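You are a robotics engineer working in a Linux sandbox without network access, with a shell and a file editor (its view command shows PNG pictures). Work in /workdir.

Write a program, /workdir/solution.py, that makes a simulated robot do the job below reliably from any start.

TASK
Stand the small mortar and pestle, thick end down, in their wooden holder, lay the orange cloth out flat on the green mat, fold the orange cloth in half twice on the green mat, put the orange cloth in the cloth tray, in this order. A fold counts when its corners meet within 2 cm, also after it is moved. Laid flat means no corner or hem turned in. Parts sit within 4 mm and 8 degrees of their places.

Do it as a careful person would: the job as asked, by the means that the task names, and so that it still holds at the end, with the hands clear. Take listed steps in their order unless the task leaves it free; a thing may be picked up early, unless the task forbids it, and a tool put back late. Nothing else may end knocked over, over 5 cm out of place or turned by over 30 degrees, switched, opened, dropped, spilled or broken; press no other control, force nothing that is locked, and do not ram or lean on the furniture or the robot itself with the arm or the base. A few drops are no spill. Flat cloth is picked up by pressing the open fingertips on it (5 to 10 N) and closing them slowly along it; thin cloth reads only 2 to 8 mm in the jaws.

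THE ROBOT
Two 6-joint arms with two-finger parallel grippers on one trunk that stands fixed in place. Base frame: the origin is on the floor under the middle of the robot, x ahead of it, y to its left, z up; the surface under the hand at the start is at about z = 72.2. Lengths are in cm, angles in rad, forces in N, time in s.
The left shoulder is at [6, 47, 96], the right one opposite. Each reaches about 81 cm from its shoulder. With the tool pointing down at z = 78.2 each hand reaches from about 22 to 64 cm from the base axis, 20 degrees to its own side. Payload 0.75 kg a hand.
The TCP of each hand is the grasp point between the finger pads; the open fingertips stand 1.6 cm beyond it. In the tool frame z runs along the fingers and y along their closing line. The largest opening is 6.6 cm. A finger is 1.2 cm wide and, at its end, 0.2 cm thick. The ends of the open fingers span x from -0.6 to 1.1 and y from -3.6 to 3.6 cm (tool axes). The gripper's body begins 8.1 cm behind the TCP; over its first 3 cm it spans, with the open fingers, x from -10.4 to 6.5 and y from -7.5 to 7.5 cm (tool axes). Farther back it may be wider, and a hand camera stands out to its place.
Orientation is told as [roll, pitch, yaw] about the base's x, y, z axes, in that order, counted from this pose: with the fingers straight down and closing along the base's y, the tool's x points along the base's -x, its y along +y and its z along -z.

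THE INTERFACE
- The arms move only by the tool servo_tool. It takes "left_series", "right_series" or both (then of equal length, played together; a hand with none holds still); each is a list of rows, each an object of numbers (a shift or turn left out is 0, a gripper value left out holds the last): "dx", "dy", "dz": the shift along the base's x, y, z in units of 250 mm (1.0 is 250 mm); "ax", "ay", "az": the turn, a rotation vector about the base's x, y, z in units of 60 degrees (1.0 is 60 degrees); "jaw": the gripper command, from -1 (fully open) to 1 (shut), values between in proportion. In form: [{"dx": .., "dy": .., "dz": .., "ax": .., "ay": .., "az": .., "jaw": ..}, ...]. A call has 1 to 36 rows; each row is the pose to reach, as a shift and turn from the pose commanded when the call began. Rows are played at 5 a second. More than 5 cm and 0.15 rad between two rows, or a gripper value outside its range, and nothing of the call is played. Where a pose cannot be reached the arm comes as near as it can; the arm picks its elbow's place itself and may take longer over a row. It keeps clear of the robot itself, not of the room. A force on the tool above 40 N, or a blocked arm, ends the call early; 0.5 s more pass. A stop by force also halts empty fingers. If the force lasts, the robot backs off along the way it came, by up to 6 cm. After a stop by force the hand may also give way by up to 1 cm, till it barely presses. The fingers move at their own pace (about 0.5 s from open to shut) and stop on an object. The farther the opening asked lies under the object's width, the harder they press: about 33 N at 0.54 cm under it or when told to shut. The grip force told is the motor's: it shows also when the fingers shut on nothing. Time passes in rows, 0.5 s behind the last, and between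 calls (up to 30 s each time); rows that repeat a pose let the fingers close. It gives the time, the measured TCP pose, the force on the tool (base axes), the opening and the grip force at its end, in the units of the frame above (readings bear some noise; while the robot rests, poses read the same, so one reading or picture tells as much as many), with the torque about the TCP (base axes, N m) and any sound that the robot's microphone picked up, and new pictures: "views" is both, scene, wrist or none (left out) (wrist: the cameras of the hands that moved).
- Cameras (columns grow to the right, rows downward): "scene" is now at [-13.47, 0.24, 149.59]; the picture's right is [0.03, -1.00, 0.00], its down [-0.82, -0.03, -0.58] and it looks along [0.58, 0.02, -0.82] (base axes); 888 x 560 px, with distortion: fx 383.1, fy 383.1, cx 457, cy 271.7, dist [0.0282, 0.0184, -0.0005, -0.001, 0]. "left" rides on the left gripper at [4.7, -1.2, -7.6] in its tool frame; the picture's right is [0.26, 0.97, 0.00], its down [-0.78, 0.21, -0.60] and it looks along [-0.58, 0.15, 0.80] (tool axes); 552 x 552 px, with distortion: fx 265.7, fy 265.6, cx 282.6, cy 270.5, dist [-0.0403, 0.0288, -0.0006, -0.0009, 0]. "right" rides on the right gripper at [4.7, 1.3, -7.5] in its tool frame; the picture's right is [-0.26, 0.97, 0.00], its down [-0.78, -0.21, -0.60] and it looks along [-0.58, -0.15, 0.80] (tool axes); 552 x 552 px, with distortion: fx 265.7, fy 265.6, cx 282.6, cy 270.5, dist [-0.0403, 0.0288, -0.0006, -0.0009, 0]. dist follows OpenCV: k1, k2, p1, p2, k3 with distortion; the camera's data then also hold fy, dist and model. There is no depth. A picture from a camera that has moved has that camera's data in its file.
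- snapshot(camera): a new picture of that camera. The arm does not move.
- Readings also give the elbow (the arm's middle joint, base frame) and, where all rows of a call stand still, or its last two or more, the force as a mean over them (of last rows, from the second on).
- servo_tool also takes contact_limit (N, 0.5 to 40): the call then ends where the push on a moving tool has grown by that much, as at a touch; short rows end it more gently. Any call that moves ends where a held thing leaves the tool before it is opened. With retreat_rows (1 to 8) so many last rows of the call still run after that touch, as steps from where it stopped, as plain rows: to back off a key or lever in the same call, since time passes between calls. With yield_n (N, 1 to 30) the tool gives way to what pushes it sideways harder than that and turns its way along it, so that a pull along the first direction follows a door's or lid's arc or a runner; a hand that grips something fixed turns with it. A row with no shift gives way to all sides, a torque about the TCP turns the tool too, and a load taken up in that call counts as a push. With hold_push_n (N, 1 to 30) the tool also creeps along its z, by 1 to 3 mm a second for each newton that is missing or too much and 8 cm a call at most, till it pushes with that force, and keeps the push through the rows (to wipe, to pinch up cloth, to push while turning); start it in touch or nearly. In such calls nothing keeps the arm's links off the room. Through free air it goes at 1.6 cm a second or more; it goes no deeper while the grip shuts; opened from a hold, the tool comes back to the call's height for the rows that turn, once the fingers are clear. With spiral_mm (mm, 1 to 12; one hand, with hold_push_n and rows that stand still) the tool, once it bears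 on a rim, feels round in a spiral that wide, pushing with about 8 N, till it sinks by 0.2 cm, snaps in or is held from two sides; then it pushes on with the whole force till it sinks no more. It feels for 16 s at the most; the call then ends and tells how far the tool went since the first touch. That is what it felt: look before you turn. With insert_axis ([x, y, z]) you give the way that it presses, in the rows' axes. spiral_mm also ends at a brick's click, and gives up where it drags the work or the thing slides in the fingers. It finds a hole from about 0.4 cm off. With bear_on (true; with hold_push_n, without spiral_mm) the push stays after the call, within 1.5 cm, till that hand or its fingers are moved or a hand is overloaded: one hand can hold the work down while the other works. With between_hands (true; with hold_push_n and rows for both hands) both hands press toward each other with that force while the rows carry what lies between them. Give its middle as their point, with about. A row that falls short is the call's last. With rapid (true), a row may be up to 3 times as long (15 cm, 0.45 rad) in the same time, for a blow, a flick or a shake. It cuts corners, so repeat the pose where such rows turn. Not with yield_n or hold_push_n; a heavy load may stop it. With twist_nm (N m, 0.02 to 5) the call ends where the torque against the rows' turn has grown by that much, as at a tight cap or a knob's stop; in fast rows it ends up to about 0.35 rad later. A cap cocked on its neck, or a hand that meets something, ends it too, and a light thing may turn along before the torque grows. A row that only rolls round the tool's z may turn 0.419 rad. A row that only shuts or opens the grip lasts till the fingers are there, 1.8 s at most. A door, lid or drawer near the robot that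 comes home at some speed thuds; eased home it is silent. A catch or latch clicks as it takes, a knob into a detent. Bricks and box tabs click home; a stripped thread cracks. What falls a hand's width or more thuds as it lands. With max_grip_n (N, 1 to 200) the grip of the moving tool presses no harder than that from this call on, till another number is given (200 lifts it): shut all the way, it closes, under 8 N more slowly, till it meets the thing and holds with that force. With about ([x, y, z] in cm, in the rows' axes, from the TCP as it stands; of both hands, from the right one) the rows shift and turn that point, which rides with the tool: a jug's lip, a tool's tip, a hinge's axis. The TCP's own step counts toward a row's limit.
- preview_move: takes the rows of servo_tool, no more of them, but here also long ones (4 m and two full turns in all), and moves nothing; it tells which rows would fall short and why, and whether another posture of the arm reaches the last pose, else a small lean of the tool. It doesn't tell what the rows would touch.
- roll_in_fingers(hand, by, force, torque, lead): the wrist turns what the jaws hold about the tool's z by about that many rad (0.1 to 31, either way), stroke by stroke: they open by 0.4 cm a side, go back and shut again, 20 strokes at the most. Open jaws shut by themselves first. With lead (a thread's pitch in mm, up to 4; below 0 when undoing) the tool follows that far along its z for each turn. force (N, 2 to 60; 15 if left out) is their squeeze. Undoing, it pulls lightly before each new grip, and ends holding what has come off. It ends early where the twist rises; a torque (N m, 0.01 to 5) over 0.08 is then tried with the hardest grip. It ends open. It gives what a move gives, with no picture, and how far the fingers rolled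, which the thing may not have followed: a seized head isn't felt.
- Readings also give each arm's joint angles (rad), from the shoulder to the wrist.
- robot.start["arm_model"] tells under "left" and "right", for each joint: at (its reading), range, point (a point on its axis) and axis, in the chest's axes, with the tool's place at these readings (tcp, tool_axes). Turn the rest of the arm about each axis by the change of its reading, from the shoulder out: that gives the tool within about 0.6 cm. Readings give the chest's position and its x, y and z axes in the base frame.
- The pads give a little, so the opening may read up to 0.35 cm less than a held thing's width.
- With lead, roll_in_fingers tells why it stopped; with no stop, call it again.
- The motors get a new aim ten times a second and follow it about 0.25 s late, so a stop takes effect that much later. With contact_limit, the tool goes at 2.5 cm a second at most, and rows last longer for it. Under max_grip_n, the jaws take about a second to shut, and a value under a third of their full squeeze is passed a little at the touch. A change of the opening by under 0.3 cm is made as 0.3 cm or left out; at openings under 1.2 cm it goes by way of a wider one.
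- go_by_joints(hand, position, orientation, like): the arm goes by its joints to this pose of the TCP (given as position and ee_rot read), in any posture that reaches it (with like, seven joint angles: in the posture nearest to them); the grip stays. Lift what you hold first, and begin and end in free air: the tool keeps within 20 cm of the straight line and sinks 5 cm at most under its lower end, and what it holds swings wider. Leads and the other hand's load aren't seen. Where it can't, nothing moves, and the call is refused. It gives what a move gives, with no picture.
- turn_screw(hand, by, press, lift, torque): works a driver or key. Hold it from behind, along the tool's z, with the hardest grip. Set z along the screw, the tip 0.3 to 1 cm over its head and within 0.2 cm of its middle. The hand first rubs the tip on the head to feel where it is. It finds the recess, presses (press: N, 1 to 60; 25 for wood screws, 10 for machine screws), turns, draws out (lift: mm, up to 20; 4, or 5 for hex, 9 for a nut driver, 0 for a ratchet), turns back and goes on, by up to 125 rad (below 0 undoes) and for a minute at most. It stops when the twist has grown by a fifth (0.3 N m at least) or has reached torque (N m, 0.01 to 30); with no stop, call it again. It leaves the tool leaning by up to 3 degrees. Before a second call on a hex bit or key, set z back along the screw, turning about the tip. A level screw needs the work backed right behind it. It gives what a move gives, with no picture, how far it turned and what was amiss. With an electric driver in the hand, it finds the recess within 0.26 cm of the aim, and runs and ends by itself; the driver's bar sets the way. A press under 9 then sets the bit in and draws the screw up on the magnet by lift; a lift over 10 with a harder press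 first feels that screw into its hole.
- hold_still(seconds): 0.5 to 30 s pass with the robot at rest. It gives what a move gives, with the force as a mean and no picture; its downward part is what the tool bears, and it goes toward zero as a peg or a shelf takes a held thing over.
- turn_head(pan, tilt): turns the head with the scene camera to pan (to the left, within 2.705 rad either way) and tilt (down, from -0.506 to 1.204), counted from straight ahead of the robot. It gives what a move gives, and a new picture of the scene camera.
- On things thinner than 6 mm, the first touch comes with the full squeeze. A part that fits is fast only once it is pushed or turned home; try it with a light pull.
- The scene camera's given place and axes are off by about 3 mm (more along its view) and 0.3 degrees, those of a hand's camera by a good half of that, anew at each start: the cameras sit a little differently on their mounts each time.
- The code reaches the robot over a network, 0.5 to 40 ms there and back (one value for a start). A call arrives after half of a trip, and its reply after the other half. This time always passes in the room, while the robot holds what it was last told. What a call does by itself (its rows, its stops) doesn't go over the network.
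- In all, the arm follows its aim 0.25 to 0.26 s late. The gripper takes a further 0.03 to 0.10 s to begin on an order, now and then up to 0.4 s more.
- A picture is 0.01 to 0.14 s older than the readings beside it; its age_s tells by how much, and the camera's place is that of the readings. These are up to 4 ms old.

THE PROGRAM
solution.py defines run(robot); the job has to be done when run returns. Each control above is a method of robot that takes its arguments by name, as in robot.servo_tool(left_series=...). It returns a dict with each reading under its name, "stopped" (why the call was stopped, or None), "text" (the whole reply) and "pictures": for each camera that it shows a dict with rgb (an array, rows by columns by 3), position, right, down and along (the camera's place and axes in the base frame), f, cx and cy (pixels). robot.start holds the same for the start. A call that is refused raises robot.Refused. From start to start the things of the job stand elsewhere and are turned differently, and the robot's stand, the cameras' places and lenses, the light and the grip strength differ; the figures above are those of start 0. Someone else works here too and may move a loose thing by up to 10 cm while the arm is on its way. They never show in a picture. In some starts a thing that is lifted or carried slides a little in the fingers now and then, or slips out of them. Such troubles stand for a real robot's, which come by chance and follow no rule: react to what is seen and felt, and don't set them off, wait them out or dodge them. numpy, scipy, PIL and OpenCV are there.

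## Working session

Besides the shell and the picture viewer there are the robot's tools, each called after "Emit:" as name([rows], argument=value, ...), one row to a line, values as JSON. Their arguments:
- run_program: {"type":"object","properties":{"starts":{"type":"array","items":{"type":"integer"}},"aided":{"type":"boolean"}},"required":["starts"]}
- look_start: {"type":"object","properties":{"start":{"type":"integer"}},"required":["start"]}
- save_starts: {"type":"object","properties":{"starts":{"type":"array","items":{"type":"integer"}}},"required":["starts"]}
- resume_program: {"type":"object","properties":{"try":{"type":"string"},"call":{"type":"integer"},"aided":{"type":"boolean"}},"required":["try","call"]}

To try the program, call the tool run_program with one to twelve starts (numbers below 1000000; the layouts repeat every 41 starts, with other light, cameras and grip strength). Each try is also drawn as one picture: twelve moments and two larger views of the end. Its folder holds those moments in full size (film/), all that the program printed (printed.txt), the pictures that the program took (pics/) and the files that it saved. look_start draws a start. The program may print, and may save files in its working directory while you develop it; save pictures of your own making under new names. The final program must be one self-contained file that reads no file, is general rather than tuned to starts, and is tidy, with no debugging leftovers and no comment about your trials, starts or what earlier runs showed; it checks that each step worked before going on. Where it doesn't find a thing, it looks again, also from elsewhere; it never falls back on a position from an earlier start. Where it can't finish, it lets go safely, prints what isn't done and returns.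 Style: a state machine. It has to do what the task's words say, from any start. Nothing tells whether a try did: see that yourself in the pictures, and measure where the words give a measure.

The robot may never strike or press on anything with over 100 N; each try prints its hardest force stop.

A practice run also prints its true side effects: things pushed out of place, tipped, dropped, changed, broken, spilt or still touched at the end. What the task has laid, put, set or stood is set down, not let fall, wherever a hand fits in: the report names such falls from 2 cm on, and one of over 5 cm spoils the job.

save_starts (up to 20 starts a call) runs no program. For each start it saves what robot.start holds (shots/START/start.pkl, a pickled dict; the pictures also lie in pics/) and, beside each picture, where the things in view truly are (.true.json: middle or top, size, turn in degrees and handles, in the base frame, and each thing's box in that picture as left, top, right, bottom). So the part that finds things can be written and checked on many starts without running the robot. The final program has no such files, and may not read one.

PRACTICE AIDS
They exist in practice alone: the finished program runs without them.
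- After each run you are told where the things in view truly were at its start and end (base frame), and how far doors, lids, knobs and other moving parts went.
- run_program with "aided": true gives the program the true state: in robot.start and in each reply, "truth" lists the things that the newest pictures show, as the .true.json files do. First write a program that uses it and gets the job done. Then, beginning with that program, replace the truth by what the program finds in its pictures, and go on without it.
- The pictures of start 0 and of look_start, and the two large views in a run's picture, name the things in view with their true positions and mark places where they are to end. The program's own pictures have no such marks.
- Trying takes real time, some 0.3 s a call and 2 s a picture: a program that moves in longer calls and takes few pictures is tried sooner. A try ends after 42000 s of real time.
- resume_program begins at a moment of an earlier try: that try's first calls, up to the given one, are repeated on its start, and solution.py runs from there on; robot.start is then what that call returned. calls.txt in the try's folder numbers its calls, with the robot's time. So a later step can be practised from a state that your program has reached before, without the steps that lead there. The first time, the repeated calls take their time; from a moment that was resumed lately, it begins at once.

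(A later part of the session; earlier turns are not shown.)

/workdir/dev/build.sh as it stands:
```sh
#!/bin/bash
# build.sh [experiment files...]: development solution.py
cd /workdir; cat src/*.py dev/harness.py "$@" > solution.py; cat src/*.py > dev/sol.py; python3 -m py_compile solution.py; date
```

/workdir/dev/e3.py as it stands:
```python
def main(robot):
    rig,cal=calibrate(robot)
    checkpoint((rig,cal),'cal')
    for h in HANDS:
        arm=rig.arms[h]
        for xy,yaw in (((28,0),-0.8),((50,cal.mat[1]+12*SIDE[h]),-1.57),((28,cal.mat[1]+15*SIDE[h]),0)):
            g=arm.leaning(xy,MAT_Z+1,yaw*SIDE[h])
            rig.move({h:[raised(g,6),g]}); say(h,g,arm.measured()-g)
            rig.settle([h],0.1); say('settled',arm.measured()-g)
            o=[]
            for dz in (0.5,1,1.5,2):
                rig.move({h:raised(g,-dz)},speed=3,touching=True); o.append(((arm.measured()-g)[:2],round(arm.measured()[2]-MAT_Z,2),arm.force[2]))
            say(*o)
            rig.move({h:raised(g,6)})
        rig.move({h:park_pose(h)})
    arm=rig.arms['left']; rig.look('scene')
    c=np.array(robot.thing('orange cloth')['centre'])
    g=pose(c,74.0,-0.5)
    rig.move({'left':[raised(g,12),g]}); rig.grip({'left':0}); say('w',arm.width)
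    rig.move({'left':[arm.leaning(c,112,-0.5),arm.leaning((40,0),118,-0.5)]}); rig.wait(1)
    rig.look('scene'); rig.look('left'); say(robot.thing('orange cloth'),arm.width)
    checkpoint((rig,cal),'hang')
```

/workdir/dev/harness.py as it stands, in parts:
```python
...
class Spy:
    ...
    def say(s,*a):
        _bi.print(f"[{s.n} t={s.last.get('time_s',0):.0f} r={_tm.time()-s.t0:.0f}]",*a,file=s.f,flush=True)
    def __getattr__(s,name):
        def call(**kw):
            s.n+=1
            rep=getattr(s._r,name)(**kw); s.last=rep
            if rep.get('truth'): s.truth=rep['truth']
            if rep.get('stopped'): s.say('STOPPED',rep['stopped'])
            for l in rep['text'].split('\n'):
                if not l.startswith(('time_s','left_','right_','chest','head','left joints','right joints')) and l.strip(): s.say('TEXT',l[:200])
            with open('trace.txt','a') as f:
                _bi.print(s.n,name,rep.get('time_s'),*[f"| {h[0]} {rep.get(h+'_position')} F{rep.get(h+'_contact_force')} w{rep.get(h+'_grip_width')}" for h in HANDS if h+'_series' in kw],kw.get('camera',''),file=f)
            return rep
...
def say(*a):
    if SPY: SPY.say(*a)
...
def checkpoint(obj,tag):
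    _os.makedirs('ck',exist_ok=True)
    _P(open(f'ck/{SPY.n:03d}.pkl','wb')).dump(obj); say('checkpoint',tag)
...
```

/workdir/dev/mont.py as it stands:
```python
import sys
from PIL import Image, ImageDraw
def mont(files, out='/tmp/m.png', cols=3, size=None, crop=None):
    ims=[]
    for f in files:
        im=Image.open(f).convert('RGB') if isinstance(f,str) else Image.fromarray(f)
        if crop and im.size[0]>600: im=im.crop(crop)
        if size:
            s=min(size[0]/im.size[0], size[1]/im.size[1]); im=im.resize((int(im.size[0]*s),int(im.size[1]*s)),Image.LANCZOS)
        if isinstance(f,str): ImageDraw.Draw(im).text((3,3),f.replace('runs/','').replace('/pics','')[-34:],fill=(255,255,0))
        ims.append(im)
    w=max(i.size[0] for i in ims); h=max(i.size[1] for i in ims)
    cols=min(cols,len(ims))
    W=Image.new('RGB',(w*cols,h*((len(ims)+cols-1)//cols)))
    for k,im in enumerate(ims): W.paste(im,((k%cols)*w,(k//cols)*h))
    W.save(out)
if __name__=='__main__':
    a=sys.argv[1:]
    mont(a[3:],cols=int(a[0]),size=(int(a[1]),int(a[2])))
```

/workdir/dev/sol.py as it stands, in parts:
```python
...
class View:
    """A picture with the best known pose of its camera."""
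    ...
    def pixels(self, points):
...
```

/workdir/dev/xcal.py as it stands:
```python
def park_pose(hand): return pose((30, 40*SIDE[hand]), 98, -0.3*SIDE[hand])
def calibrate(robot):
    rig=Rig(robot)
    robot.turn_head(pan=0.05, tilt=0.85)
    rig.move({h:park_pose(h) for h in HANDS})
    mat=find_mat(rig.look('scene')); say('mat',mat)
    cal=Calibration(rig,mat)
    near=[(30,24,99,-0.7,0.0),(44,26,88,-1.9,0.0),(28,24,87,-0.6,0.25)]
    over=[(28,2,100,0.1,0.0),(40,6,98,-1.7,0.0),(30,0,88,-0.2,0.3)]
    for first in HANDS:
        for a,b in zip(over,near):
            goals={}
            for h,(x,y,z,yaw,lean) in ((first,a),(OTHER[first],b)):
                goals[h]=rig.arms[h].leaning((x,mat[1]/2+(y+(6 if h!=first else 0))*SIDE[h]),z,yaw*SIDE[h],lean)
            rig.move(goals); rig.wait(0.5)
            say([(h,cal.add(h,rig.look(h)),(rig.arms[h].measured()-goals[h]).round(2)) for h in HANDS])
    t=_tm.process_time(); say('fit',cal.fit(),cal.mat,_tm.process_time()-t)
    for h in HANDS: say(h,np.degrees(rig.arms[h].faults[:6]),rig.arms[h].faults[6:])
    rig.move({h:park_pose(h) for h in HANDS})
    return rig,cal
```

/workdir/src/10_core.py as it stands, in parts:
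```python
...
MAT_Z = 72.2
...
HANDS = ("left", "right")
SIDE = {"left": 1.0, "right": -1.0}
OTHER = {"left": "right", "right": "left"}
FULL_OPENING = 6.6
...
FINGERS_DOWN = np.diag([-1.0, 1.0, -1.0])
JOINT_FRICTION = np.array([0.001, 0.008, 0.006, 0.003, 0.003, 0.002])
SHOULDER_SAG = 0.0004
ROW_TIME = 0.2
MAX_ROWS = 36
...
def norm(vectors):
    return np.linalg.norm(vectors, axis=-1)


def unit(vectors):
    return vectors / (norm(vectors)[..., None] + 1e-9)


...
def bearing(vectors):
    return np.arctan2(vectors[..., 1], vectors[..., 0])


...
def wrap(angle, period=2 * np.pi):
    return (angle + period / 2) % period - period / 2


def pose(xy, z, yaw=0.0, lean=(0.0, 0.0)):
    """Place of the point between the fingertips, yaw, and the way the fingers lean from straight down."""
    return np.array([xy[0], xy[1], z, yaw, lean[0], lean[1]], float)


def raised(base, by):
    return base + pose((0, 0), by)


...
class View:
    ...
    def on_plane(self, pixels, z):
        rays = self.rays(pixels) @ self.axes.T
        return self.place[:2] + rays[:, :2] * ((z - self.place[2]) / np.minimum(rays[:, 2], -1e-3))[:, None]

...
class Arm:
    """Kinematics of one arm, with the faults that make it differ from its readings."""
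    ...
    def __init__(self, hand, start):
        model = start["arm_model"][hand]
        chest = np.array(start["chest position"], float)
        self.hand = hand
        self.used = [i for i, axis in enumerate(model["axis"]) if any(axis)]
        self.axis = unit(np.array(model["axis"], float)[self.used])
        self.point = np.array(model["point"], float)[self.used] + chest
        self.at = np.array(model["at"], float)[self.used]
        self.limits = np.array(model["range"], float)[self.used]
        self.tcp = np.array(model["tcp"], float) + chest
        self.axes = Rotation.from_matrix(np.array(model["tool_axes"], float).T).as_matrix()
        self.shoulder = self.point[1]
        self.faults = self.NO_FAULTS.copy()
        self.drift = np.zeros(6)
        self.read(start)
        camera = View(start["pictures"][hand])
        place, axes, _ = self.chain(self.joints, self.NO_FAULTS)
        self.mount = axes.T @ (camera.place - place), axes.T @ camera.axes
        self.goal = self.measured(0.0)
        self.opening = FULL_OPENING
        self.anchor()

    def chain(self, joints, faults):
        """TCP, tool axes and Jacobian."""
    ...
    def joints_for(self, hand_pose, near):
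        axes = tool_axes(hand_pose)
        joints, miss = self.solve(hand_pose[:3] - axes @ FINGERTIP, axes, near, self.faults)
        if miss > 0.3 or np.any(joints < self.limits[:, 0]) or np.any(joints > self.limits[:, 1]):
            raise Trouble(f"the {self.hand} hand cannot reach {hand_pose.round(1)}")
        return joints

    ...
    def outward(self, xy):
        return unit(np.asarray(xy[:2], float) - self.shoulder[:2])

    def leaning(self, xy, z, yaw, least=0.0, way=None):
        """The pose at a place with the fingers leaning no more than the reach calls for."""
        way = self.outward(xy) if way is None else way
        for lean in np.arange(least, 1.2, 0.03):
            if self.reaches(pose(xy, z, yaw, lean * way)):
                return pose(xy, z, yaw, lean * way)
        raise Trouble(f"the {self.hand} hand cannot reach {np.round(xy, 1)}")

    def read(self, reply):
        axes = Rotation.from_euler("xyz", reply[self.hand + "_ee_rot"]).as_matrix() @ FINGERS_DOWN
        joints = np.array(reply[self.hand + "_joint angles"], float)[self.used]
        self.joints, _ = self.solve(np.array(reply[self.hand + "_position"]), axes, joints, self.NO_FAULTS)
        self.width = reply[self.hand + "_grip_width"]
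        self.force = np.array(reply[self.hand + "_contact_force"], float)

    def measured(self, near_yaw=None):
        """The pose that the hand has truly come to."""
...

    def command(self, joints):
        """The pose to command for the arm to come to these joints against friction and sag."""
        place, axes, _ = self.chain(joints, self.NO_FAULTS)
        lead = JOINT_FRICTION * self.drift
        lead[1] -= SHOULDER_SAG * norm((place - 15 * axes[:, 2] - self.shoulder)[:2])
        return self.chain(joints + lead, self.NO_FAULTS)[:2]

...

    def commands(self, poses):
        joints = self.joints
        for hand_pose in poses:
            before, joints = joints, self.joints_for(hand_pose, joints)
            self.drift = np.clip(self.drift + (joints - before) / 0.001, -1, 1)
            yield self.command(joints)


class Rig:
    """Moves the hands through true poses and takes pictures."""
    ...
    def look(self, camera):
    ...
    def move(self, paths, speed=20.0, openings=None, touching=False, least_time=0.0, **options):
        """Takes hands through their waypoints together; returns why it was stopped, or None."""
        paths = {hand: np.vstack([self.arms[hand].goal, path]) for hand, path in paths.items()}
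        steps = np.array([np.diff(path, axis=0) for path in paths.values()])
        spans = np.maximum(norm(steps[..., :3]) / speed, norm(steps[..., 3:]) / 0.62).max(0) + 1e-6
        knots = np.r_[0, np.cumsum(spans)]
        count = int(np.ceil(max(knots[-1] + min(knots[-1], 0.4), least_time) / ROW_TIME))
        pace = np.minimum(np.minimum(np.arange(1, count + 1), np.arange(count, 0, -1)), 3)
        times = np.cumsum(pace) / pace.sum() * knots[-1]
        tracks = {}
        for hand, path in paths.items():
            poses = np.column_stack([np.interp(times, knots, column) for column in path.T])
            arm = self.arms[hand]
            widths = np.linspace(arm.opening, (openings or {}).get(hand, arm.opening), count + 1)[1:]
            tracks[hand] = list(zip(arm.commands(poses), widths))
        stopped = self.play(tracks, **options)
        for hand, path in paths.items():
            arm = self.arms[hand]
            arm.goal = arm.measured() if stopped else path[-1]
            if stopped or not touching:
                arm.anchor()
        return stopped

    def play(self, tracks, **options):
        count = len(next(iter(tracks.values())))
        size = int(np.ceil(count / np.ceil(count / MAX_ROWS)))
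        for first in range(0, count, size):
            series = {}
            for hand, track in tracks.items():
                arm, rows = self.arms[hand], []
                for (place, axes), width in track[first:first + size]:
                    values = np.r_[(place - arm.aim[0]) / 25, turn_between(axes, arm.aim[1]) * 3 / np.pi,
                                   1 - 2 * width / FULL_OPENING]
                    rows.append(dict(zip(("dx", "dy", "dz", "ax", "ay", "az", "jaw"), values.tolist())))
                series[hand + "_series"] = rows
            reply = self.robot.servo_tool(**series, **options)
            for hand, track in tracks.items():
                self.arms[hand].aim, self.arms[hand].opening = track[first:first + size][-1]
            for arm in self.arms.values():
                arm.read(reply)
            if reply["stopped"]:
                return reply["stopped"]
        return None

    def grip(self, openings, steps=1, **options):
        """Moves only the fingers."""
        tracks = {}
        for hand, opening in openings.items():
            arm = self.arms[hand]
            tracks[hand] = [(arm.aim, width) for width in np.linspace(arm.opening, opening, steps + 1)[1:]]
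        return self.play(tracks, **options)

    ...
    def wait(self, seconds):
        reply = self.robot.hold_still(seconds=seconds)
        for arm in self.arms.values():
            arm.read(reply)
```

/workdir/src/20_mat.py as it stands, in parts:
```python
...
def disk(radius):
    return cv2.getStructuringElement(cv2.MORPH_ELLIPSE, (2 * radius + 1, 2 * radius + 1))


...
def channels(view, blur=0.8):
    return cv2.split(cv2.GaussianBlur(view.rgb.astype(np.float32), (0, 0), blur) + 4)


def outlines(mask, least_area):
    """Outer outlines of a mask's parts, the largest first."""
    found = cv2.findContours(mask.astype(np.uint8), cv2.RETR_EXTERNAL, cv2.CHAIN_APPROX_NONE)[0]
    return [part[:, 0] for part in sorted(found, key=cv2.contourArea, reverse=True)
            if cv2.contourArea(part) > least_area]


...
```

```bash
cd /workdir; cat > dev/vw.py <<'EOF'
import sys,pickle,glob,os
sys.path.insert(0,'/workdir/dev')
from sol import *
import sol
from mont import mont
np.set_printoptions(precision=2, suppress=True, linewidth=200)
def load(f):
    d=pickle.load(open(f,'rb')); v=View.__new__(View); v.__dict__.update(d)
    v.rgb=np.ascontiguousarray(cv2.imdecode(d['rgb'],1)[...,::-1]); v.name=f.split('runs/')[-1].replace('/v/',' ').replace('.pkl','').replace('start','s'); return v
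def views(run,pat='*'): return [load(f) for f in sorted(glob.glob(f'/workdir/runs/{run}/v/{pat}.pkl'))]
def thing(v,name): return next((t for t in (v.truth or []) if name in t['name']),None)
def pt(u): return tuple(int(round(float(a))) for a in np.clip(u,-5000,5000))
def shown(v,im=None,mark=True):
    im=v.rgb.copy() if im is None else im
    t=thing(v,'orange cloth')
    if t and mark:
        for i,u in enumerate(v.pixels(t['own_corners'])): cv2.circle(im,pt(u),2 if v.tool is None else 4,[(255,0,0),(0,0,255),(255,255,255),(255,0,255)][i],1)
    if v.tool is None:
        c=v.pixels([40,0,84]); r=v.focal[0]*0.42
        im=cv2.getRectSubPix(im,(int(2*r),int(2*r)),tuple(map(float,c))); im=cv2.resize(im,(552,552),interpolation=cv2.INTER_CUBIC)
    cv2.putText(im,v.name,(4,540),0,0.7,(255,255,0),2); return im
if __name__=='__main__':
    cols,size=int(sys.argv[1]),int(sys.argv[2])
    vs=[v for a in sys.argv[3:] for v in views(*a.split(':'))]
    mont([shown(v) for v in vs],cols=cols,size=(size,size))
EOF
python3 dev/vw.py 3 450 '004_start4:09*' '004_start15:089*' '004_start15:090*' '004_start17:08[89]*'; sed -n '37,45p;65,73p' runs/004_start15/trace.txt; grep -A3 STOP runs/004_start17/log.txt | cut -c1-250
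```

```text
37 servo_tool 49.7 | l [50.19, 14.44, 75.7] F[-1.4, 1.0, 3.4] w6.6 
38 servo_tool 50.5 | l [49.78, 14.98, 74.38] F[1.6, -1.1, 2.9] w6.6 
39 servo_tool 51.3 | l [49.94, 14.86, 74.83] F[-2.1, 1.2, 2.6] w6.6 
40 servo_tool 52.0 | l [49.75, 15.02, 74.34] F[6.7, -4.9, -0.3] w6.6 
41 servo_tool 52.8 | l [49.8, 14.82, 74.62] F[-1.8, 1.7, -4.1] w6.6 
42 servo_tool 53.7 | l [50.25, 14.85, 74.75] F[-10.8, 8.3, 3.3] w6.6 
43 servo_tool 54.7 | l [50.18, 14.93, 74.07] F[-10.6, 7.4, 3.9] w6.6 
44 servo_tool 55.6 | l [50.25, 14.89, 73.84] F[-11.7, 8.5, 5.8] w6.6 
45 servo_tool 56.5 | l [50.26, 14.88, 73.83] F[-9.8, 7.3, 12.1] w6.6 
65 servo_tool 85.1 | r [50.22, -8.18, 75.82] F[-5.6, -5.0, 3.9] w6.6 
66 servo_tool 85.9 | r [49.74, -8.48, 74.34] F[11.8, 9.6, -3.2] w6.6 
67 servo_tool 86.6 | r [49.78, -8.55, 74.66] F[17.2, 13.9, -6.4] w6.6 
68 servo_tool 87.4 | r [49.83, -8.43, 74.81] F[-1.1, -0.7, -3.8] w6.6 
69 servo_tool 88.1 | r [49.8, -8.53, 74.66] F[17.6, 14.3, -6.7] w6.6 
70 servo_tool 89.1 | r [50.23, -8.15, 75.55] F[-3.6, -2.5, 1.7] w6.6 
71 servo_tool 90.0 | r [50.18, -8.22, 74.69] F[-1.9, -1.8, 1.8] w6.6 
72 servo_tool 91.0 | r [50.22, -8.2, 74.33] F[-14.5, -11.1, 2.8] w6.6 
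73 servo_tool 91.9 | r [50.21, -8.13, 74.09] F[-14.8, -12.1, 6.6] w6.6 
[51 t=65 r=55] STOPPED stopped in row 2 (left hand): the force on the tool passed its limit at 40 N (the readings are from after the stop); the commanded pose is now the measured one
[51 t=65 r=55] TEXT stops so far: 1, the hardest at 40 N
[51 t=65 r=55] TEXT stopped in row 2 (left hand): the force on the tool passed its limit at 40 N (the readings are from after the stop); the commanded pose is now the measured one
[51 t=65 r=55] (array([ 0.01, -0.05]), np.float64(0.61), np.float64(4.4)) (array([-0.05,  0.01]), np.float64(0.09), np.float64(4.0)) (array([-0.  ,  0.01]), np.float64(0.07), np.float64(21.8)) (array([ 0.01, -0.01]), np.float64(0.08), np.float64(5.2)
```

View /tmp/m.png

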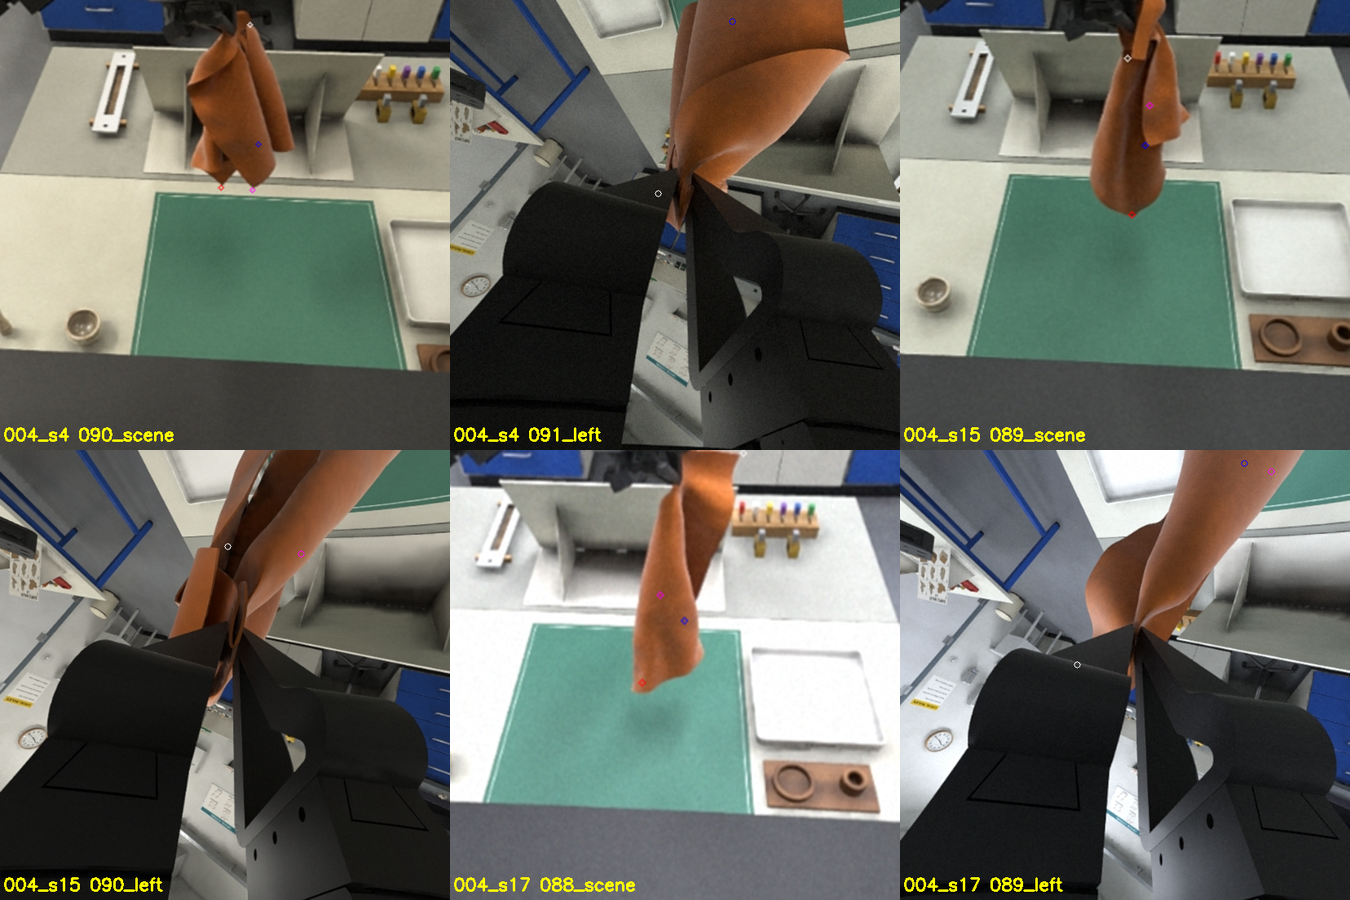

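```bash
cd /workdir; sed -i "s/if not l.startswith(('time_s',/if not l.startswith(('taken','stopped in','stops so','time_s',/; s/rep=getattr(s._r,name)(\*\*kw); s.last=rep/rep=getattr(s._r,name)(**kw); s.last={**s.last,'truth':None,**rep}/" dev/harness.py
cat > dev/e4.py <<'EOF'
def main(robot):
    rig=Rig(robot); data=[]
    true={h:[np.array(robot.start[h+'_position']),FINGERS_DOWN] for h in HANDS}
    for h in HANDS: rig.arms[h].aim=tuple(true[h])
    Arm.anchor=lambda s:None
    for xy,z,lean in (((25,40),84,0),((30,15),84,0),((50,12),84,0.05),((52,10),100,0.6)):
        rig.move({h:rig.arms[h].leaning((xy[0],xy[1]*SIDE[h]),z,-0.5*SIDE[h],lean) for h in HANDS})
        q0={h:rig.arms[h].joints.copy() for h in HANDS}
        for d in (-20,0,20,20,20,16,12,8,4,0,-4,-8,-12,-16,-20,-20,-20,-16,-12,-8,-4,0,4,8,12,16,20):
            qs={h:q0[h]+d*1e-3*np.array([1,1,-1,1,1,1]) for h in HANDS}
            rig.play({h:[(rig.arms[h].chain(qs[h],Arm.NO_FAULTS)[:2],6.6)] for h in HANDS})
            data.append({h:(xy,d,(rig.arms[h].joints-qs[h])*1000,rig.arms[h].force) for h in HANDS})
    _pk.dump(data,open('data.pkl','wb'))
EOF
dev/build.sh dev/e4.py
```

```text
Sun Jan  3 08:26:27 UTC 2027
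```

Emit:
run_program(starts=[15,4], aided=true)

```text
start 15: the program ran to its end; ended at 92 s after 112 calls; force stops 0; side effects: none; picture: runs/005_start15/film.png
truly, at the start (base frame, cm): small cream mortar middle [32.1, 30.8, 73.7], turned -106.0 degrees; small cream pestle middle [32.1, 43.8, 75.5], turned -51.0 degrees; orange cloth middle [45.2, 36.4, 74.3], its own corners [[51.0, 33.8, 72.1], [41.7, 29.6, 72.1], [41.5, 34.0, 79.6], [49.8, 49.9, 72.1]], 22% lying open; green mat top [41.5, 3.0, 72.2], turned -90.0 degrees; cloth tray top [45.0, -29.5, 72.4], turned -90.0 degrees; wooden mortar holder middle [28.0, -28.5, 73.7], turned -90.0 degrees
truly, at the end (base frame, cm): small cream mortar middle [32.1, 30.8, 73.7], turned -106.0 degrees; small cream pestle middle [32.1, 43.8, 75.5], turned -51.0 degrees; orange cloth middle [45.2, 36.4, 74.3], its own corners [[51.0, 33.8, 72.1], [41.7, 29.6, 72.1], [41.5, 34.0, 79.6], [49.8, 49.9, 72.1]], 22% lying open; green mat top [41.5, 3.0, 72.2], turned -90.0 degrees; cloth tray top [45.0, -29.5, 72.4], turned -90.0 degrees; leaflet middle [76.1, 6.0, 85.3], turned 90.0 degrees; cloth tray middle [45.0, -29.5, 73.2], turned -90.0 degrees; wooden mortar holder middle [28.0, -28.5, 73.7], turned -90.0 degrees

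start 4: the program ran to its end; ended at 89 s after 112 calls; force stops 0; side effects: none; picture: runs/005_start4/film.png
truly, at the start (base frame, cm): small cream mortar middle [26.1, 21.5, 73.7], turned -74.0 degrees; small cream pestle middle [25.9, 34.0, 75.5], turned -40.0 degrees; orange cloth middle [39.8, 30.0, 74.7], its own corners [[46.4, 27.0, 72.1], [39.9, 20.6, 72.2], [38.6, 25.5, 78.8], [38.2, 43.9, 72.1]], 18% lying open; green mat top [36.5, -7.0, 72.2], turned -90.0 degrees; cloth tray top [40.0, -39.5, 72.4], turned -90.0 degrees; cloth tray middle [40.0, -39.5, 73.2], turned -90.0 degrees; leaflet middle [71.1, -4.0, 85.3], turned 90.0 degrees; wooden mortar holder middle [23.0, -38.5, 73.7], turned -90.0 degrees; slotted cover middle [86.0, 26.5, 73.7], turned 180.0 degrees
truly, at the end (base frame, cm): small cream mortar middle [26.1, 21.5, 73.7], turned -74.0 degrees; small cream pestle middle [25.9, 34.0, 75.5], turned -40.0 degrees; orange cloth middle [39.8, 30.0, 74.7], its own corners [[46.4, 27.0, 72.1], [39.9, 20.6, 72.2], [38.6, 25.5, 78.8], [38.2, 43.9, 72.1]], 18% lying open; green mat top [36.5, -7.0, 72.2], turned -90.0 degrees; cloth tray top [40.0, -39.5, 72.4], turned -90.0 degrees; leaflet middle [71.1, -4.0, 85.3], turned 90.0 degrees; cloth tray middle [40.0, -39.5, 73.2], turned -90.0 degrees
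```

```bash
cd /workdir; python3 - <<'EOF'
import pickle,numpy as np,cv2
W=np.full((4*230,6*250,3),255,np.uint8)
for r,(s,h) in enumerate([(15,'left'),(15,'right'),(4,'left'),(4,'right')]):
    D=pickle.load(open(f'runs/005_start{s}/data.pkl','rb'))
    for k in range(4):
        d=np.array([x[h][1] for x in D[27*k:27*k+27]]); e=np.array([x[h][2] for x in D[27*k:27*k+27]])
        for j in range(6):
            o=np.array([j*250+125,r*230+115])
            for g in range(-30,31,10): cv2.line(W,(o[0]-110,o[1]-g*3),(o[0]+110,o[1]-g*3),(220,220,220) if g else (100,100,100))
    for k in range(4):
        d=np.array([x[h][1] for x in D[27*k:27*k+27]]); e=np.array([x[h][2] for x in D[27*k:27*k+27]])
        for j in range(6):
            o=np.array([j*250+125,r*230+115])
            P=(o+np.c_[d*5,-e[:,j]*3])[2:].astype(np.int32); col=[(0,0,255),(0,160,0),(255,0,0),(0,0,0)][k]
            cv2.polylines(W,[P],False,col,1,cv2.LINE_AA); cv2.circle(W,tuple(P[0]),3,col)
cv2.imwrite('/tmp/m.png',W)
EOF
```

```text
(no output)
```

View /tmp/m.png

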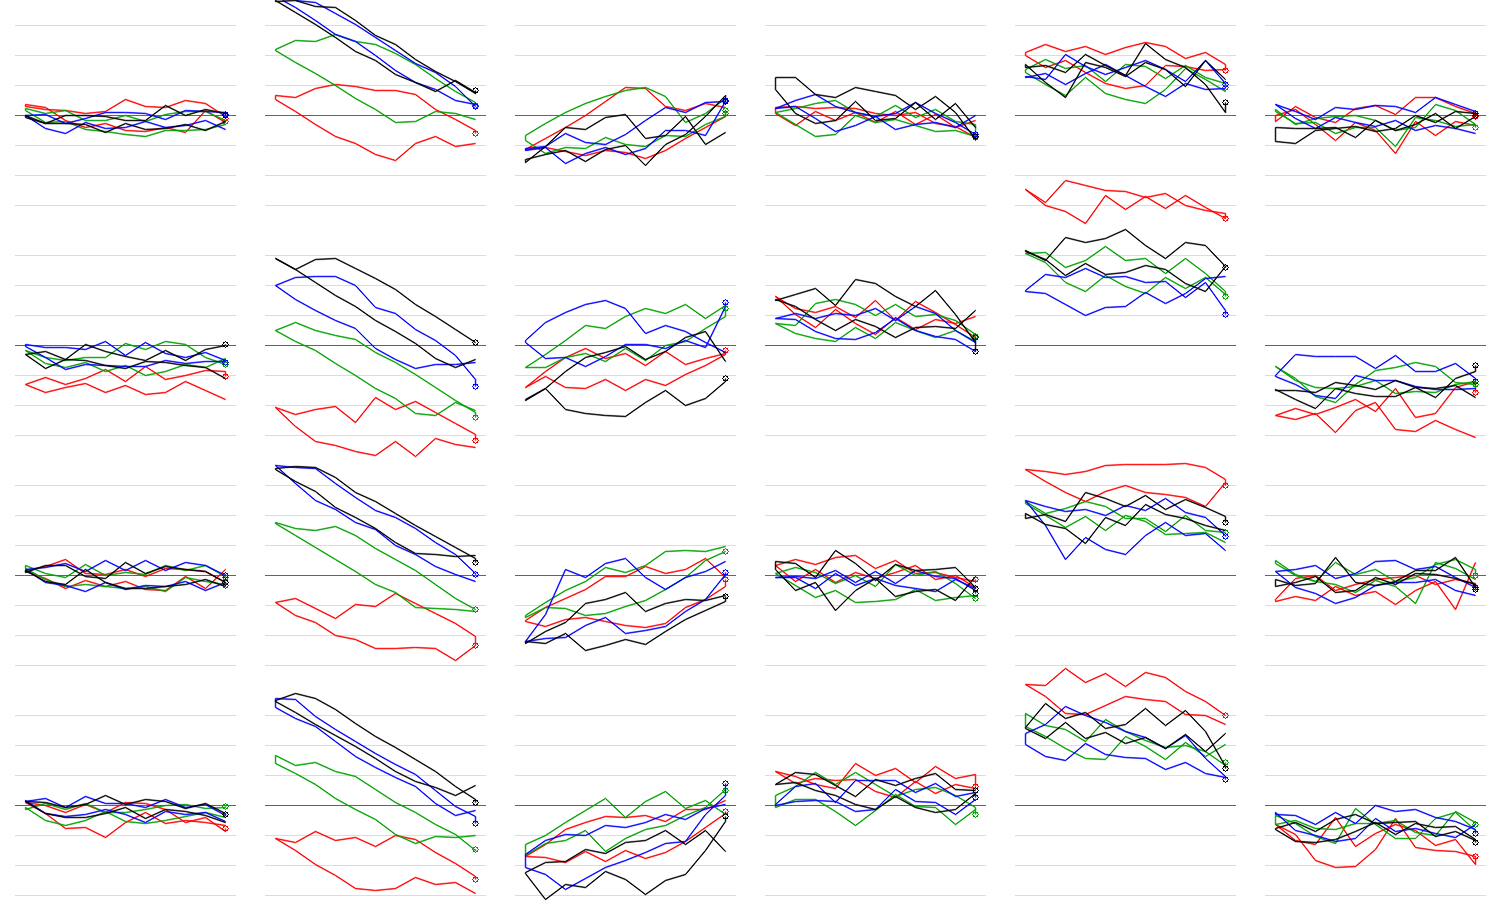

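```bash
cd /workdir; python3 - <<'EOF'
s=open('src/10_core.py').read()
s=s.replace("JOINT_FRICTION = np.array([0.001, 0.008, 0.006, 0.003, 0.003, 0.002])\nSHOULDER_SAG = 0.0004\n",
"JOINT_FRICTION = np.array([0.0012, 0.005, 0.008, 0.003, 0.003, 0.002])\nSHOULDER_FRICTION_PER_CM = 0.00017\nSHOULDER_SAG_PER_CM = 0.0003\n")
a=s.index("    def command(self, joints):"); b=s.index("    def commands(")
s=s[:a]+'''    def lag(self, joints):
        """How far friction and weight keep each joint from its command."""
        place, axes, _ = self.chain(joints, self.NO_FAULTS)
        lever = norm((place - 15 * axes[:, 2] - self.shoulder)[:2]) * np.eye(6)[1]
        return JOINT_FRICTION + SHOULDER_FRICTION_PER_CM * lever, SHOULDER_SAG_PER_CM * lever

    def command(self, joints):
        """The pose to command for the arm to come to these joints."""
        friction, sag = self.lag(joints)
        return self.chain(joints + friction * self.drift - sag, self.NO_FAULTS)[:2]

    def anchor(self, wanted):
        """Takes it that the arm, sent to the wanted joints, has come to rest in free air."""
        self.drift = np.clip(self.drift + (wanted - self.joints) / self.lag(self.joints)[0], -1, 1)
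        self.aim = self.command(self.joints)

    def halt(self):
        """After a stop the robot commands the pose that it measures."""
        self.goal = self.measured()
        self.aim = self.chain(self.joints, self.NO_FAULTS)[:2]

'''+s[b:]
s=s.replace("        self.opening = FULL_OPENING\n        self.anchor()\n","        self.opening = FULL_OPENING\n        self.anchor(self.joints)\n")
s=s.replace('''            arm.goal = arm.measured() if stopped else path[-1]
            if stopped or not touching:
                arm.anchor()
''','''            if not stopped:
                arm.goal = path[-1]
                if not touching:
                    arm.anchor(arm.joints_for(arm.goal, arm.joints))
''')
s=s.replace('''            if reply["stopped"]:
                return''','''            if reply["stopped"]:
                for hand in tracks:
                    self.arms[hand].halt()
                return''')
open('src/10_core.py','w').write(s)
EOF
cat > dev/xcloth.py <<'EOF'
def orange_mask(view):
    r,g,b=channels(view)
    return cv2.morphologyEx(((r>1.22*g)&(r>1.35*b)&(r>40)).astype(np.uint8),cv2.MORPH_CLOSE,disk(2))
def cloth_outline(view,mat,z=MAT_Z):
    m=orange_mask(view)
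    best=None
    for o in outlines(m,200):
        p=view.on_plane(o,z); c=np.median(p,0)
        if c[1]>mat[1]-22 and (c[0]<mat[0]+25 or p[:,0].min()<mat[0]+15): return p
def ctruth(robot):
    t=robot.thing('orange cloth'); return np.array(t['own_corners']) if t else None
def near_yaw(arm,xy,yaw,period=np.pi):
    a=bearing(arm.outward(xy))*0.6; return a+wrap(yaw-a,period)
def pinch(rig,goals,opening=6.6,push=6,steps=3):
    rig.move({h:raised(g,4) for h,g in goals.items()},openings={h:opening for h in goals})
    rig.move({h:raised(g,1.2) for h,g in goals.items()},speed=10)
    rig.move(goals,speed=5,touching=True)
    say('down',[(h,(rig.arms[h].measured()-g)[:3],rig.arms[h].force[2]) for h,g in goals.items()])
    rig.grip({h:opening for h in goals},steps=4,hold_push_n=push)
    say('pushed',[(h,(rig.arms[h].measured()-g)[:3],rig.arms[h].force[2]) for h,g in goals.items()])
    rig.grip({h:0 for h in goals},steps=steps,hold_push_n=push)
    say('shut',[(h,(rig.arms[h].measured()-g)[:3],rig.arms[h].force[2],rig.arms[h].width) for h,g in goals.items()])
    rig.move({h:raised(g,3) for h,g in goals.items()},speed=10)
    say('up',[(h,(rig.arms[h].measured()-g)[:3],rig.arms[h].width) for h,g in goals.items()])
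EOF
cat > dev/e5.py <<'EOF'
def main(robot):
    rig,cal=calibrate(robot); mat=cal.mat
    checkpoint((rig,cal),'cal')
    A=rig.arms; y0=mat[1]/2
    p=cloth_outline(rig.look('scene'),mat,74); c=p.mean(0)
    g=pose(c,73.8,-0.3)
    rig.move({'left':[raised(g,12),g]}); rig.grip({'left':0}); say('w',A['left'].width)
    rig.move({'left':A['left'].leaning(c,108,-0.3)})
    h='left'
    for k in range(2):
        o=OTHER[h]; s=SIDE[h]
        top=(38,y0-s*10)
        rig.move({h:A[h].leaning(top,116,-s*0.8),o:park_pose(o)}); rig.wait(0.5)
        rig.look('scene'); T=ctruth(robot); L=116-T[:,2].min(); say('hang',L,T.tolist())
        z=MAT_Z+L
        rig.move({h:[A[h].leaning(top,z+0.5,-s*0.8),A[h].leaning((38,top[1]+s*6),z-2,-s*0.8),A[h].leaning((38,top[1]+s*24),z-15,-s*0.5)]},speed=12)
        p=cloth_outline(rig.look('scene'),mat); tip=p[np.argmin(p[:,1]*s)]
        rig.move({o:A[o].leaning(tip+(0,-s*2),MAT_Z+10,s*1.2)})
        p=cloth_outline(rig.look(o),mat); p=p[norm(p-tip)<12]; tip=p[np.argmin(p[:,1]*s)]
        inward=unit(p[norm(p-tip)<5].mean(0)-tip); say('tip',tip,inward,ctruth(robot).tolist())
        xy=tip+2.5*inward
        yaw=near_yaw(A[o],xy,bearing(inward))
        pinch(rig,{o:A[o].leaning(xy,MAT_Z+0.1,yaw,way=inward)})
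        rig.look(o)
        rig.move({o:A[o].leaning((38,y0-s*10),100,s*0.8),h:A[h].leaning((38,y0+s*12),100,-s*0.8)})
        if k==0:
            rig.grip({h:6.6}); rig.move({h:park_pose(h),o:A[o].leaning((38,y0-s*10),116,s*0.8)}); h=o
    checkpoint((rig,cal),'diag')
    rig.move({h:A[h].leaning((30,y0+SIDE[h]*18.5),100,-SIDE[h]*1.57,0.6,np.array([0,-SIDE[h]])) for h in HANDS},speed=10)
    rig.look('scene'); rig.look('left'); say('diag',ctruth(robot).tolist(),[a.width for a in A.values()])
    rig.move({h:[A[h].leaning((x,y0+SIDE[h]*18.5),z,-SIDE[h]*1.57,0.6,np.array([0,-SIDE[h]])) for x,z in ((30,94),(34,91),(50,74))] for h in HANDS},speed=10)
    rig.grip({h:6.6 for h in HANDS})
    rig.move({h:[raised(A[h].goal,8)+pose((0,4*SIDE[h]),0),park_pose(h)] for h in HANDS})
    rig.look('scene'); say('laid',ctruth(robot).tolist())
    rig.move({'left':A['left'].leaning((28,y0+2),100,0)}); rig.look('left')
    checkpoint((rig,cal),'tri')
EOF
dev/build.sh dev/xcal.py dev/xcloth.py dev/e5.py
```

```text
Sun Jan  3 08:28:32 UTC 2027
```

Emit:
run_program(starts=[0,4,6,7,15,16], aided=true)

```text
start 0: the program ran to its end; ended at 114 s after 73 calls; force stops 0; side effects: none; picture: runs/006_start0/film.png
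truly, at the start (base frame, cm): small cream mortar middle [32.1, 36.3, 73.7], turned 0.0 degrees; small cream pestle middle [24.6, 53.8, 75.5], turned 50.0 degrees; orange cloth middle [47.8, 42.5, 74.2], its own corners [[53.9, 39.0, 72.4], [45.2, 35.8, 72.1], [47.1, 39.7, 79.6], [51.4, 54.2, 72.1]], 23% lying open; green mat top [41.5, 8.0, 72.2], turned -90.0 degrees; cloth tray top [45.0, -24.5, 72.4], turned -90.0 degrees; wooden mortar holder middle [28.0, -23.5, 73.7], turned -90.0 degrees; cloth tray middle [45.0, -24.5, 73.2], turned -90.0 degrees
truly, at the end (base frame, cm): small cream mortar middle [32.1, 36.3, 73.7], turned 0.0 degrees; small cream pestle middle [24.6, 53.8, 75.5], turned 50.0 degrees; orange cloth middle [40.7, 17.1, 73.6], its own corners [[30.0, 21.8, 72.3], [37.4, 15.8, 72.8], [49.0, 21.8, 72.7], [35.7, 21.5, 75.8]], 29% lying open; green mat top [41.5, 8.0, 72.2], turned -90.0 degrees; cloth tray top [44.3, -24.4, 72.4], turned -88.0 degrees; wooden mortar holder middle [28.0, -23.5, 73.7], turned -90.0 degrees; cloth tray middle [44.3, -24.4, 73.2], turned -88.0 degrees

start 4: the program ran to its end; ended at 108 s after 73 calls; force stops 0; side effects: none; picture: runs/006_start4/film.png
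truly, at the start (base frame, cm): small cream mortar middle [26.1, 21.5, 73.7], turned -74.0 degrees; small cream pestle middle [25.9, 34.0, 75.5], turned -40.0 degrees; orange cloth middle [39.8, 30.0, 74.7], its own corners [[46.4, 27.0, 72.1], [39.9, 20.6, 72.2], [38.6, 25.5, 78.8], [38.2, 43.9, 72.1]], 18% lying open; green mat top [36.5, -7.0, 72.2], turned -90.0 degrees; cloth tray top [40.0, -39.5, 72.4], turned -90.0 degrees; cloth tray middle [40.0, -39.5, 73.2], turned -90.0 degrees; leaflet middle [71.1, -4.0, 85.3], turned 90.0 degrees; wooden mortar holder middle [23.0, -38.5, 73.7], turned -90.0 degrees; slotted cover middle [86.0, 26.5, 73.7], turned 180.0 degrees
truly, at the end (base frame, cm): small cream mortar middle [26.1, 21.5, 73.7], turned -74.0 degrees; small cream pestle middle [25.9, 34.0, 75.5], turned -40.0 degrees; orange cloth middle [48.2, -0.5, 72.8], its own corners [[55.0, -22.9, 73.5], [41.1, -0.6, 72.3], [55.2, 16.4, 72.6], [38.2, 0.7, 72.3]], 41% lying open; green mat top [36.5, -7.0, 72.2], turned -90.0 degrees; cloth tray top [40.0, -39.5, 72.4], turned -90.0 degrees; wooden mortar holder middle [23.0, -38.5, 73.7], turned -90.0 degrees; cloth tray middle [40.0, -39.5, 73.2], turned -90.0 degrees

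start 6: the program ran to its end; ended at 114 s after 73 calls; force stops 0; side effects: none; picture: runs/006_start6/film.png
truly, at the start (base frame, cm): small cream mortar middle [33.3, 34.3, 73.7], turned -107.0 degrees; small cream pestle middle [25.7, 46.7, 75.5], turned 114.0 degrees; orange cloth middle [46.1, 40.1, 74.2], its own corners [[52.3, 38.0, 72.2], [44.3, 33.7, 72.1], [43.5, 42.2, 75.4], [45.5, 54.4, 72.1]], 21% lying open; green mat top [41.5, 8.0, 72.2], turned -90.0 degrees; cloth tray top [45.0, -24.5, 72.4], turned -90.0 degrees; wooden mortar holder middle [28.0, -23.5, 73.7], turned -90.0 degrees; cloth tray middle [45.0, -24.5, 73.2], turned -90.0 degrees
truly, at the end (base frame, cm): small cream mortar middle [33.3, 34.3, 73.7], turned -107.0 degrees; small cream pestle middle [25.7, 46.7, 75.5], turned 114.0 degrees; orange cloth middle [48.3, 4.0, 72.8], its own corners [[50.6, -16.3, 73.5], [37.4, 2.5, 72.3], [51.3, 25.6, 72.3], [35.7, 5.1, 72.5]], 46% lying open; green mat top [41.5, 8.0, 72.2], turned -90.0 degrees; cloth tray top [47.3, -23.7, 72.4], turned -91.0 degrees; wooden mortar holder middle [28.0, -23.5, 73.7], turned -90.0 degrees; cloth tray middle [47.3, -23.7, 73.2], turned -91.0 degrees

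start 7: the program ran to its end; ended at 115 s after 73 calls; force stops 0; side effects: none; picture: runs/006_start7/film.png
truly, at the start (base frame, cm): small cream mortar middle [26.0, 38.3, 73.7], turned -70.0 degrees; small cream pestle middle [26.4, 50.8, 75.5], turned -6.0 degrees; orange cloth middle [48.7, 43.8, 74.2], its own corners [[54.7, 39.8, 72.1], [46.8, 34.9, 72.1], [44.1, 41.0, 77.0], [53.9, 55.8, 72.1]], 22% lying open; green mat top [41.5, 8.0, 72.2], turned -90.0 degrees; cloth tray top [45.0, -24.5, 72.4], turned -90.0 degrees; wooden mortar holder middle [28.0, -23.5, 73.7], turned -90.0 degrees; cloth tray middle [45.0, -24.5, 73.2], turned -90.0 degrees
truly, at the end (base frame, cm): small cream mortar middle [26.0, 38.3, 73.7], turned -70.0 degrees; small cream pestle middle [26.4, 50.8, 75.5], turned -6.0 degrees; orange cloth middle [43.1, 19.3, 73.7], its own corners [[30.2, 13.4, 72.7], [31.8, 14.7, 72.5], [52.9, 17.5, 72.3], [40.6, 16.6, 75.0]], 28% lying open; green mat top [41.5, 8.0, 72.2], turned -90.0 degrees; cloth tray top [45.0, -24.4, 72.4], turned -90.0 degrees; wooden mortar holder middle [28.0, -23.5, 73.7], turned -90.0 degrees; cloth tray middle [45.0, -24.4, 73.2], turned -90.0 degrees

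start 15: the program ran to its end; ended at 119 s after 73 calls; force stops 0; side effects: none; picture: runs/006_start15/film.png
truly, at the start (base frame, cm): small cream mortar middle [32.1, 30.8, 73.7], turned -106.0 degrees; small cream pestle middle [32.1, 43.8, 75.5], turned -51.0 degrees; orange cloth middle [45.2, 36.4, 74.3], its own corners [[51.0, 33.8, 72.1], [41.7, 29.6, 72.1], [41.5, 34.0, 79.6], [49.8, 49.9, 72.1]], 22% lying open; green mat top [41.5, 3.0, 72.2], turned -90.0 degrees; cloth tray top [45.0, -29.5, 72.4], turned -90.0 degrees; wooden mortar holder middle [28.0, -28.5, 73.7], turned -90.0 degrees
truly, at the end (base frame, cm): small cream mortar middle [32.1, 30.8, 73.7], turned -106.0 degrees; small cream pestle middle [32.1, 43.8, 75.5], turned -51.0 degrees; orange cloth middle [37.5, 23.1, 73.5], its own corners [[29.8, 31.4, 72.1], [33.8, 21.9, 72.3], [42.2, 22.8, 73.2], [42.5, 21.9, 72.4]], 32% lying open; green mat top [41.5, 3.0, 72.2], turned -90.0 degrees; cloth tray top [45.0, -29.5, 72.4], turned -90.0 degrees; wooden mortar holder middle [28.0, -28.5, 73.7], turned -90.0 degrees; cloth tray middle [45.0, -29.5, 73.2], turned -90.0 degrees

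start 16: the program ran to its end; ended at 61 s after 41 calls; force stops 0; side effects: mc cloth is still touched; picture: runs/006_start16/film.png
truly, at the start (base frame, cm): small cream mortar middle [24.8, 31.3, 73.7], turned -21.0 degrees; small cream pestle middle [26.2, 41.0, 75.5], turned 66.0 degrees; orange cloth middle [40.8, 33.9, 74.3], its own corners [[47.3, 31.9, 72.1], [40.1, 25.5, 72.1], [39.6, 29.5, 78.6], [41.8, 47.0, 72.2]], 22% lying open; green mat top [36.5, -2.0, 72.2], turned -90.0 degrees; cloth tray top [40.0, -34.5, 72.4], turned -90.0 degrees
truly, at the end (base frame, cm): small cream mortar middle [24.8, 31.3, 73.7], turned -21.0 degrees; small cream pestle middle [26.2, 41.0, 75.5], turned 66.0 degrees; orange cloth middle [35.5, 9.7, 75.9], its own corners [[38.9, -2.2, 72.3], [34.2, -2.2, 74.9], [31.8, 9.5, 76.2], [36.0, 12.1, 72.5]], 21% lying open; green mat top [36.5, -2.0, 72.2], turned -90.0 degrees; cloth tray top [40.0, -34.5, 72.4], turned -90.0 degrees; leaflet middle [71.1, 1.0, 85.3], turned 90.0 degrees; cloth tray middle [40.0, -34.5, 73.2], turned -90.0 degrees; wooden mortar holder middle [23.0, -33.5, 73.7], turned -90.0 degrees
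~~~~~^^^^^^^^^^^^^^^^^^^^^^^^^^^^^^^^^^^^^^^^^^^^^^^^^^^^^
  File "solution.py", line 288, in move
    stopped = self.play(tracks, **options)
  File "solution.py", line 309, in play
    reply = self.robot.servo_tool(**series, **options)
  File "solution.py", line 543, in call
    rep=getattr(s._r,name)(**kw); s.last={**s.last,'truth':None,**rep}
           ~~~~~~~~~~~~^^
Refused: row 1 steps farther than a row can; nothing moved
```

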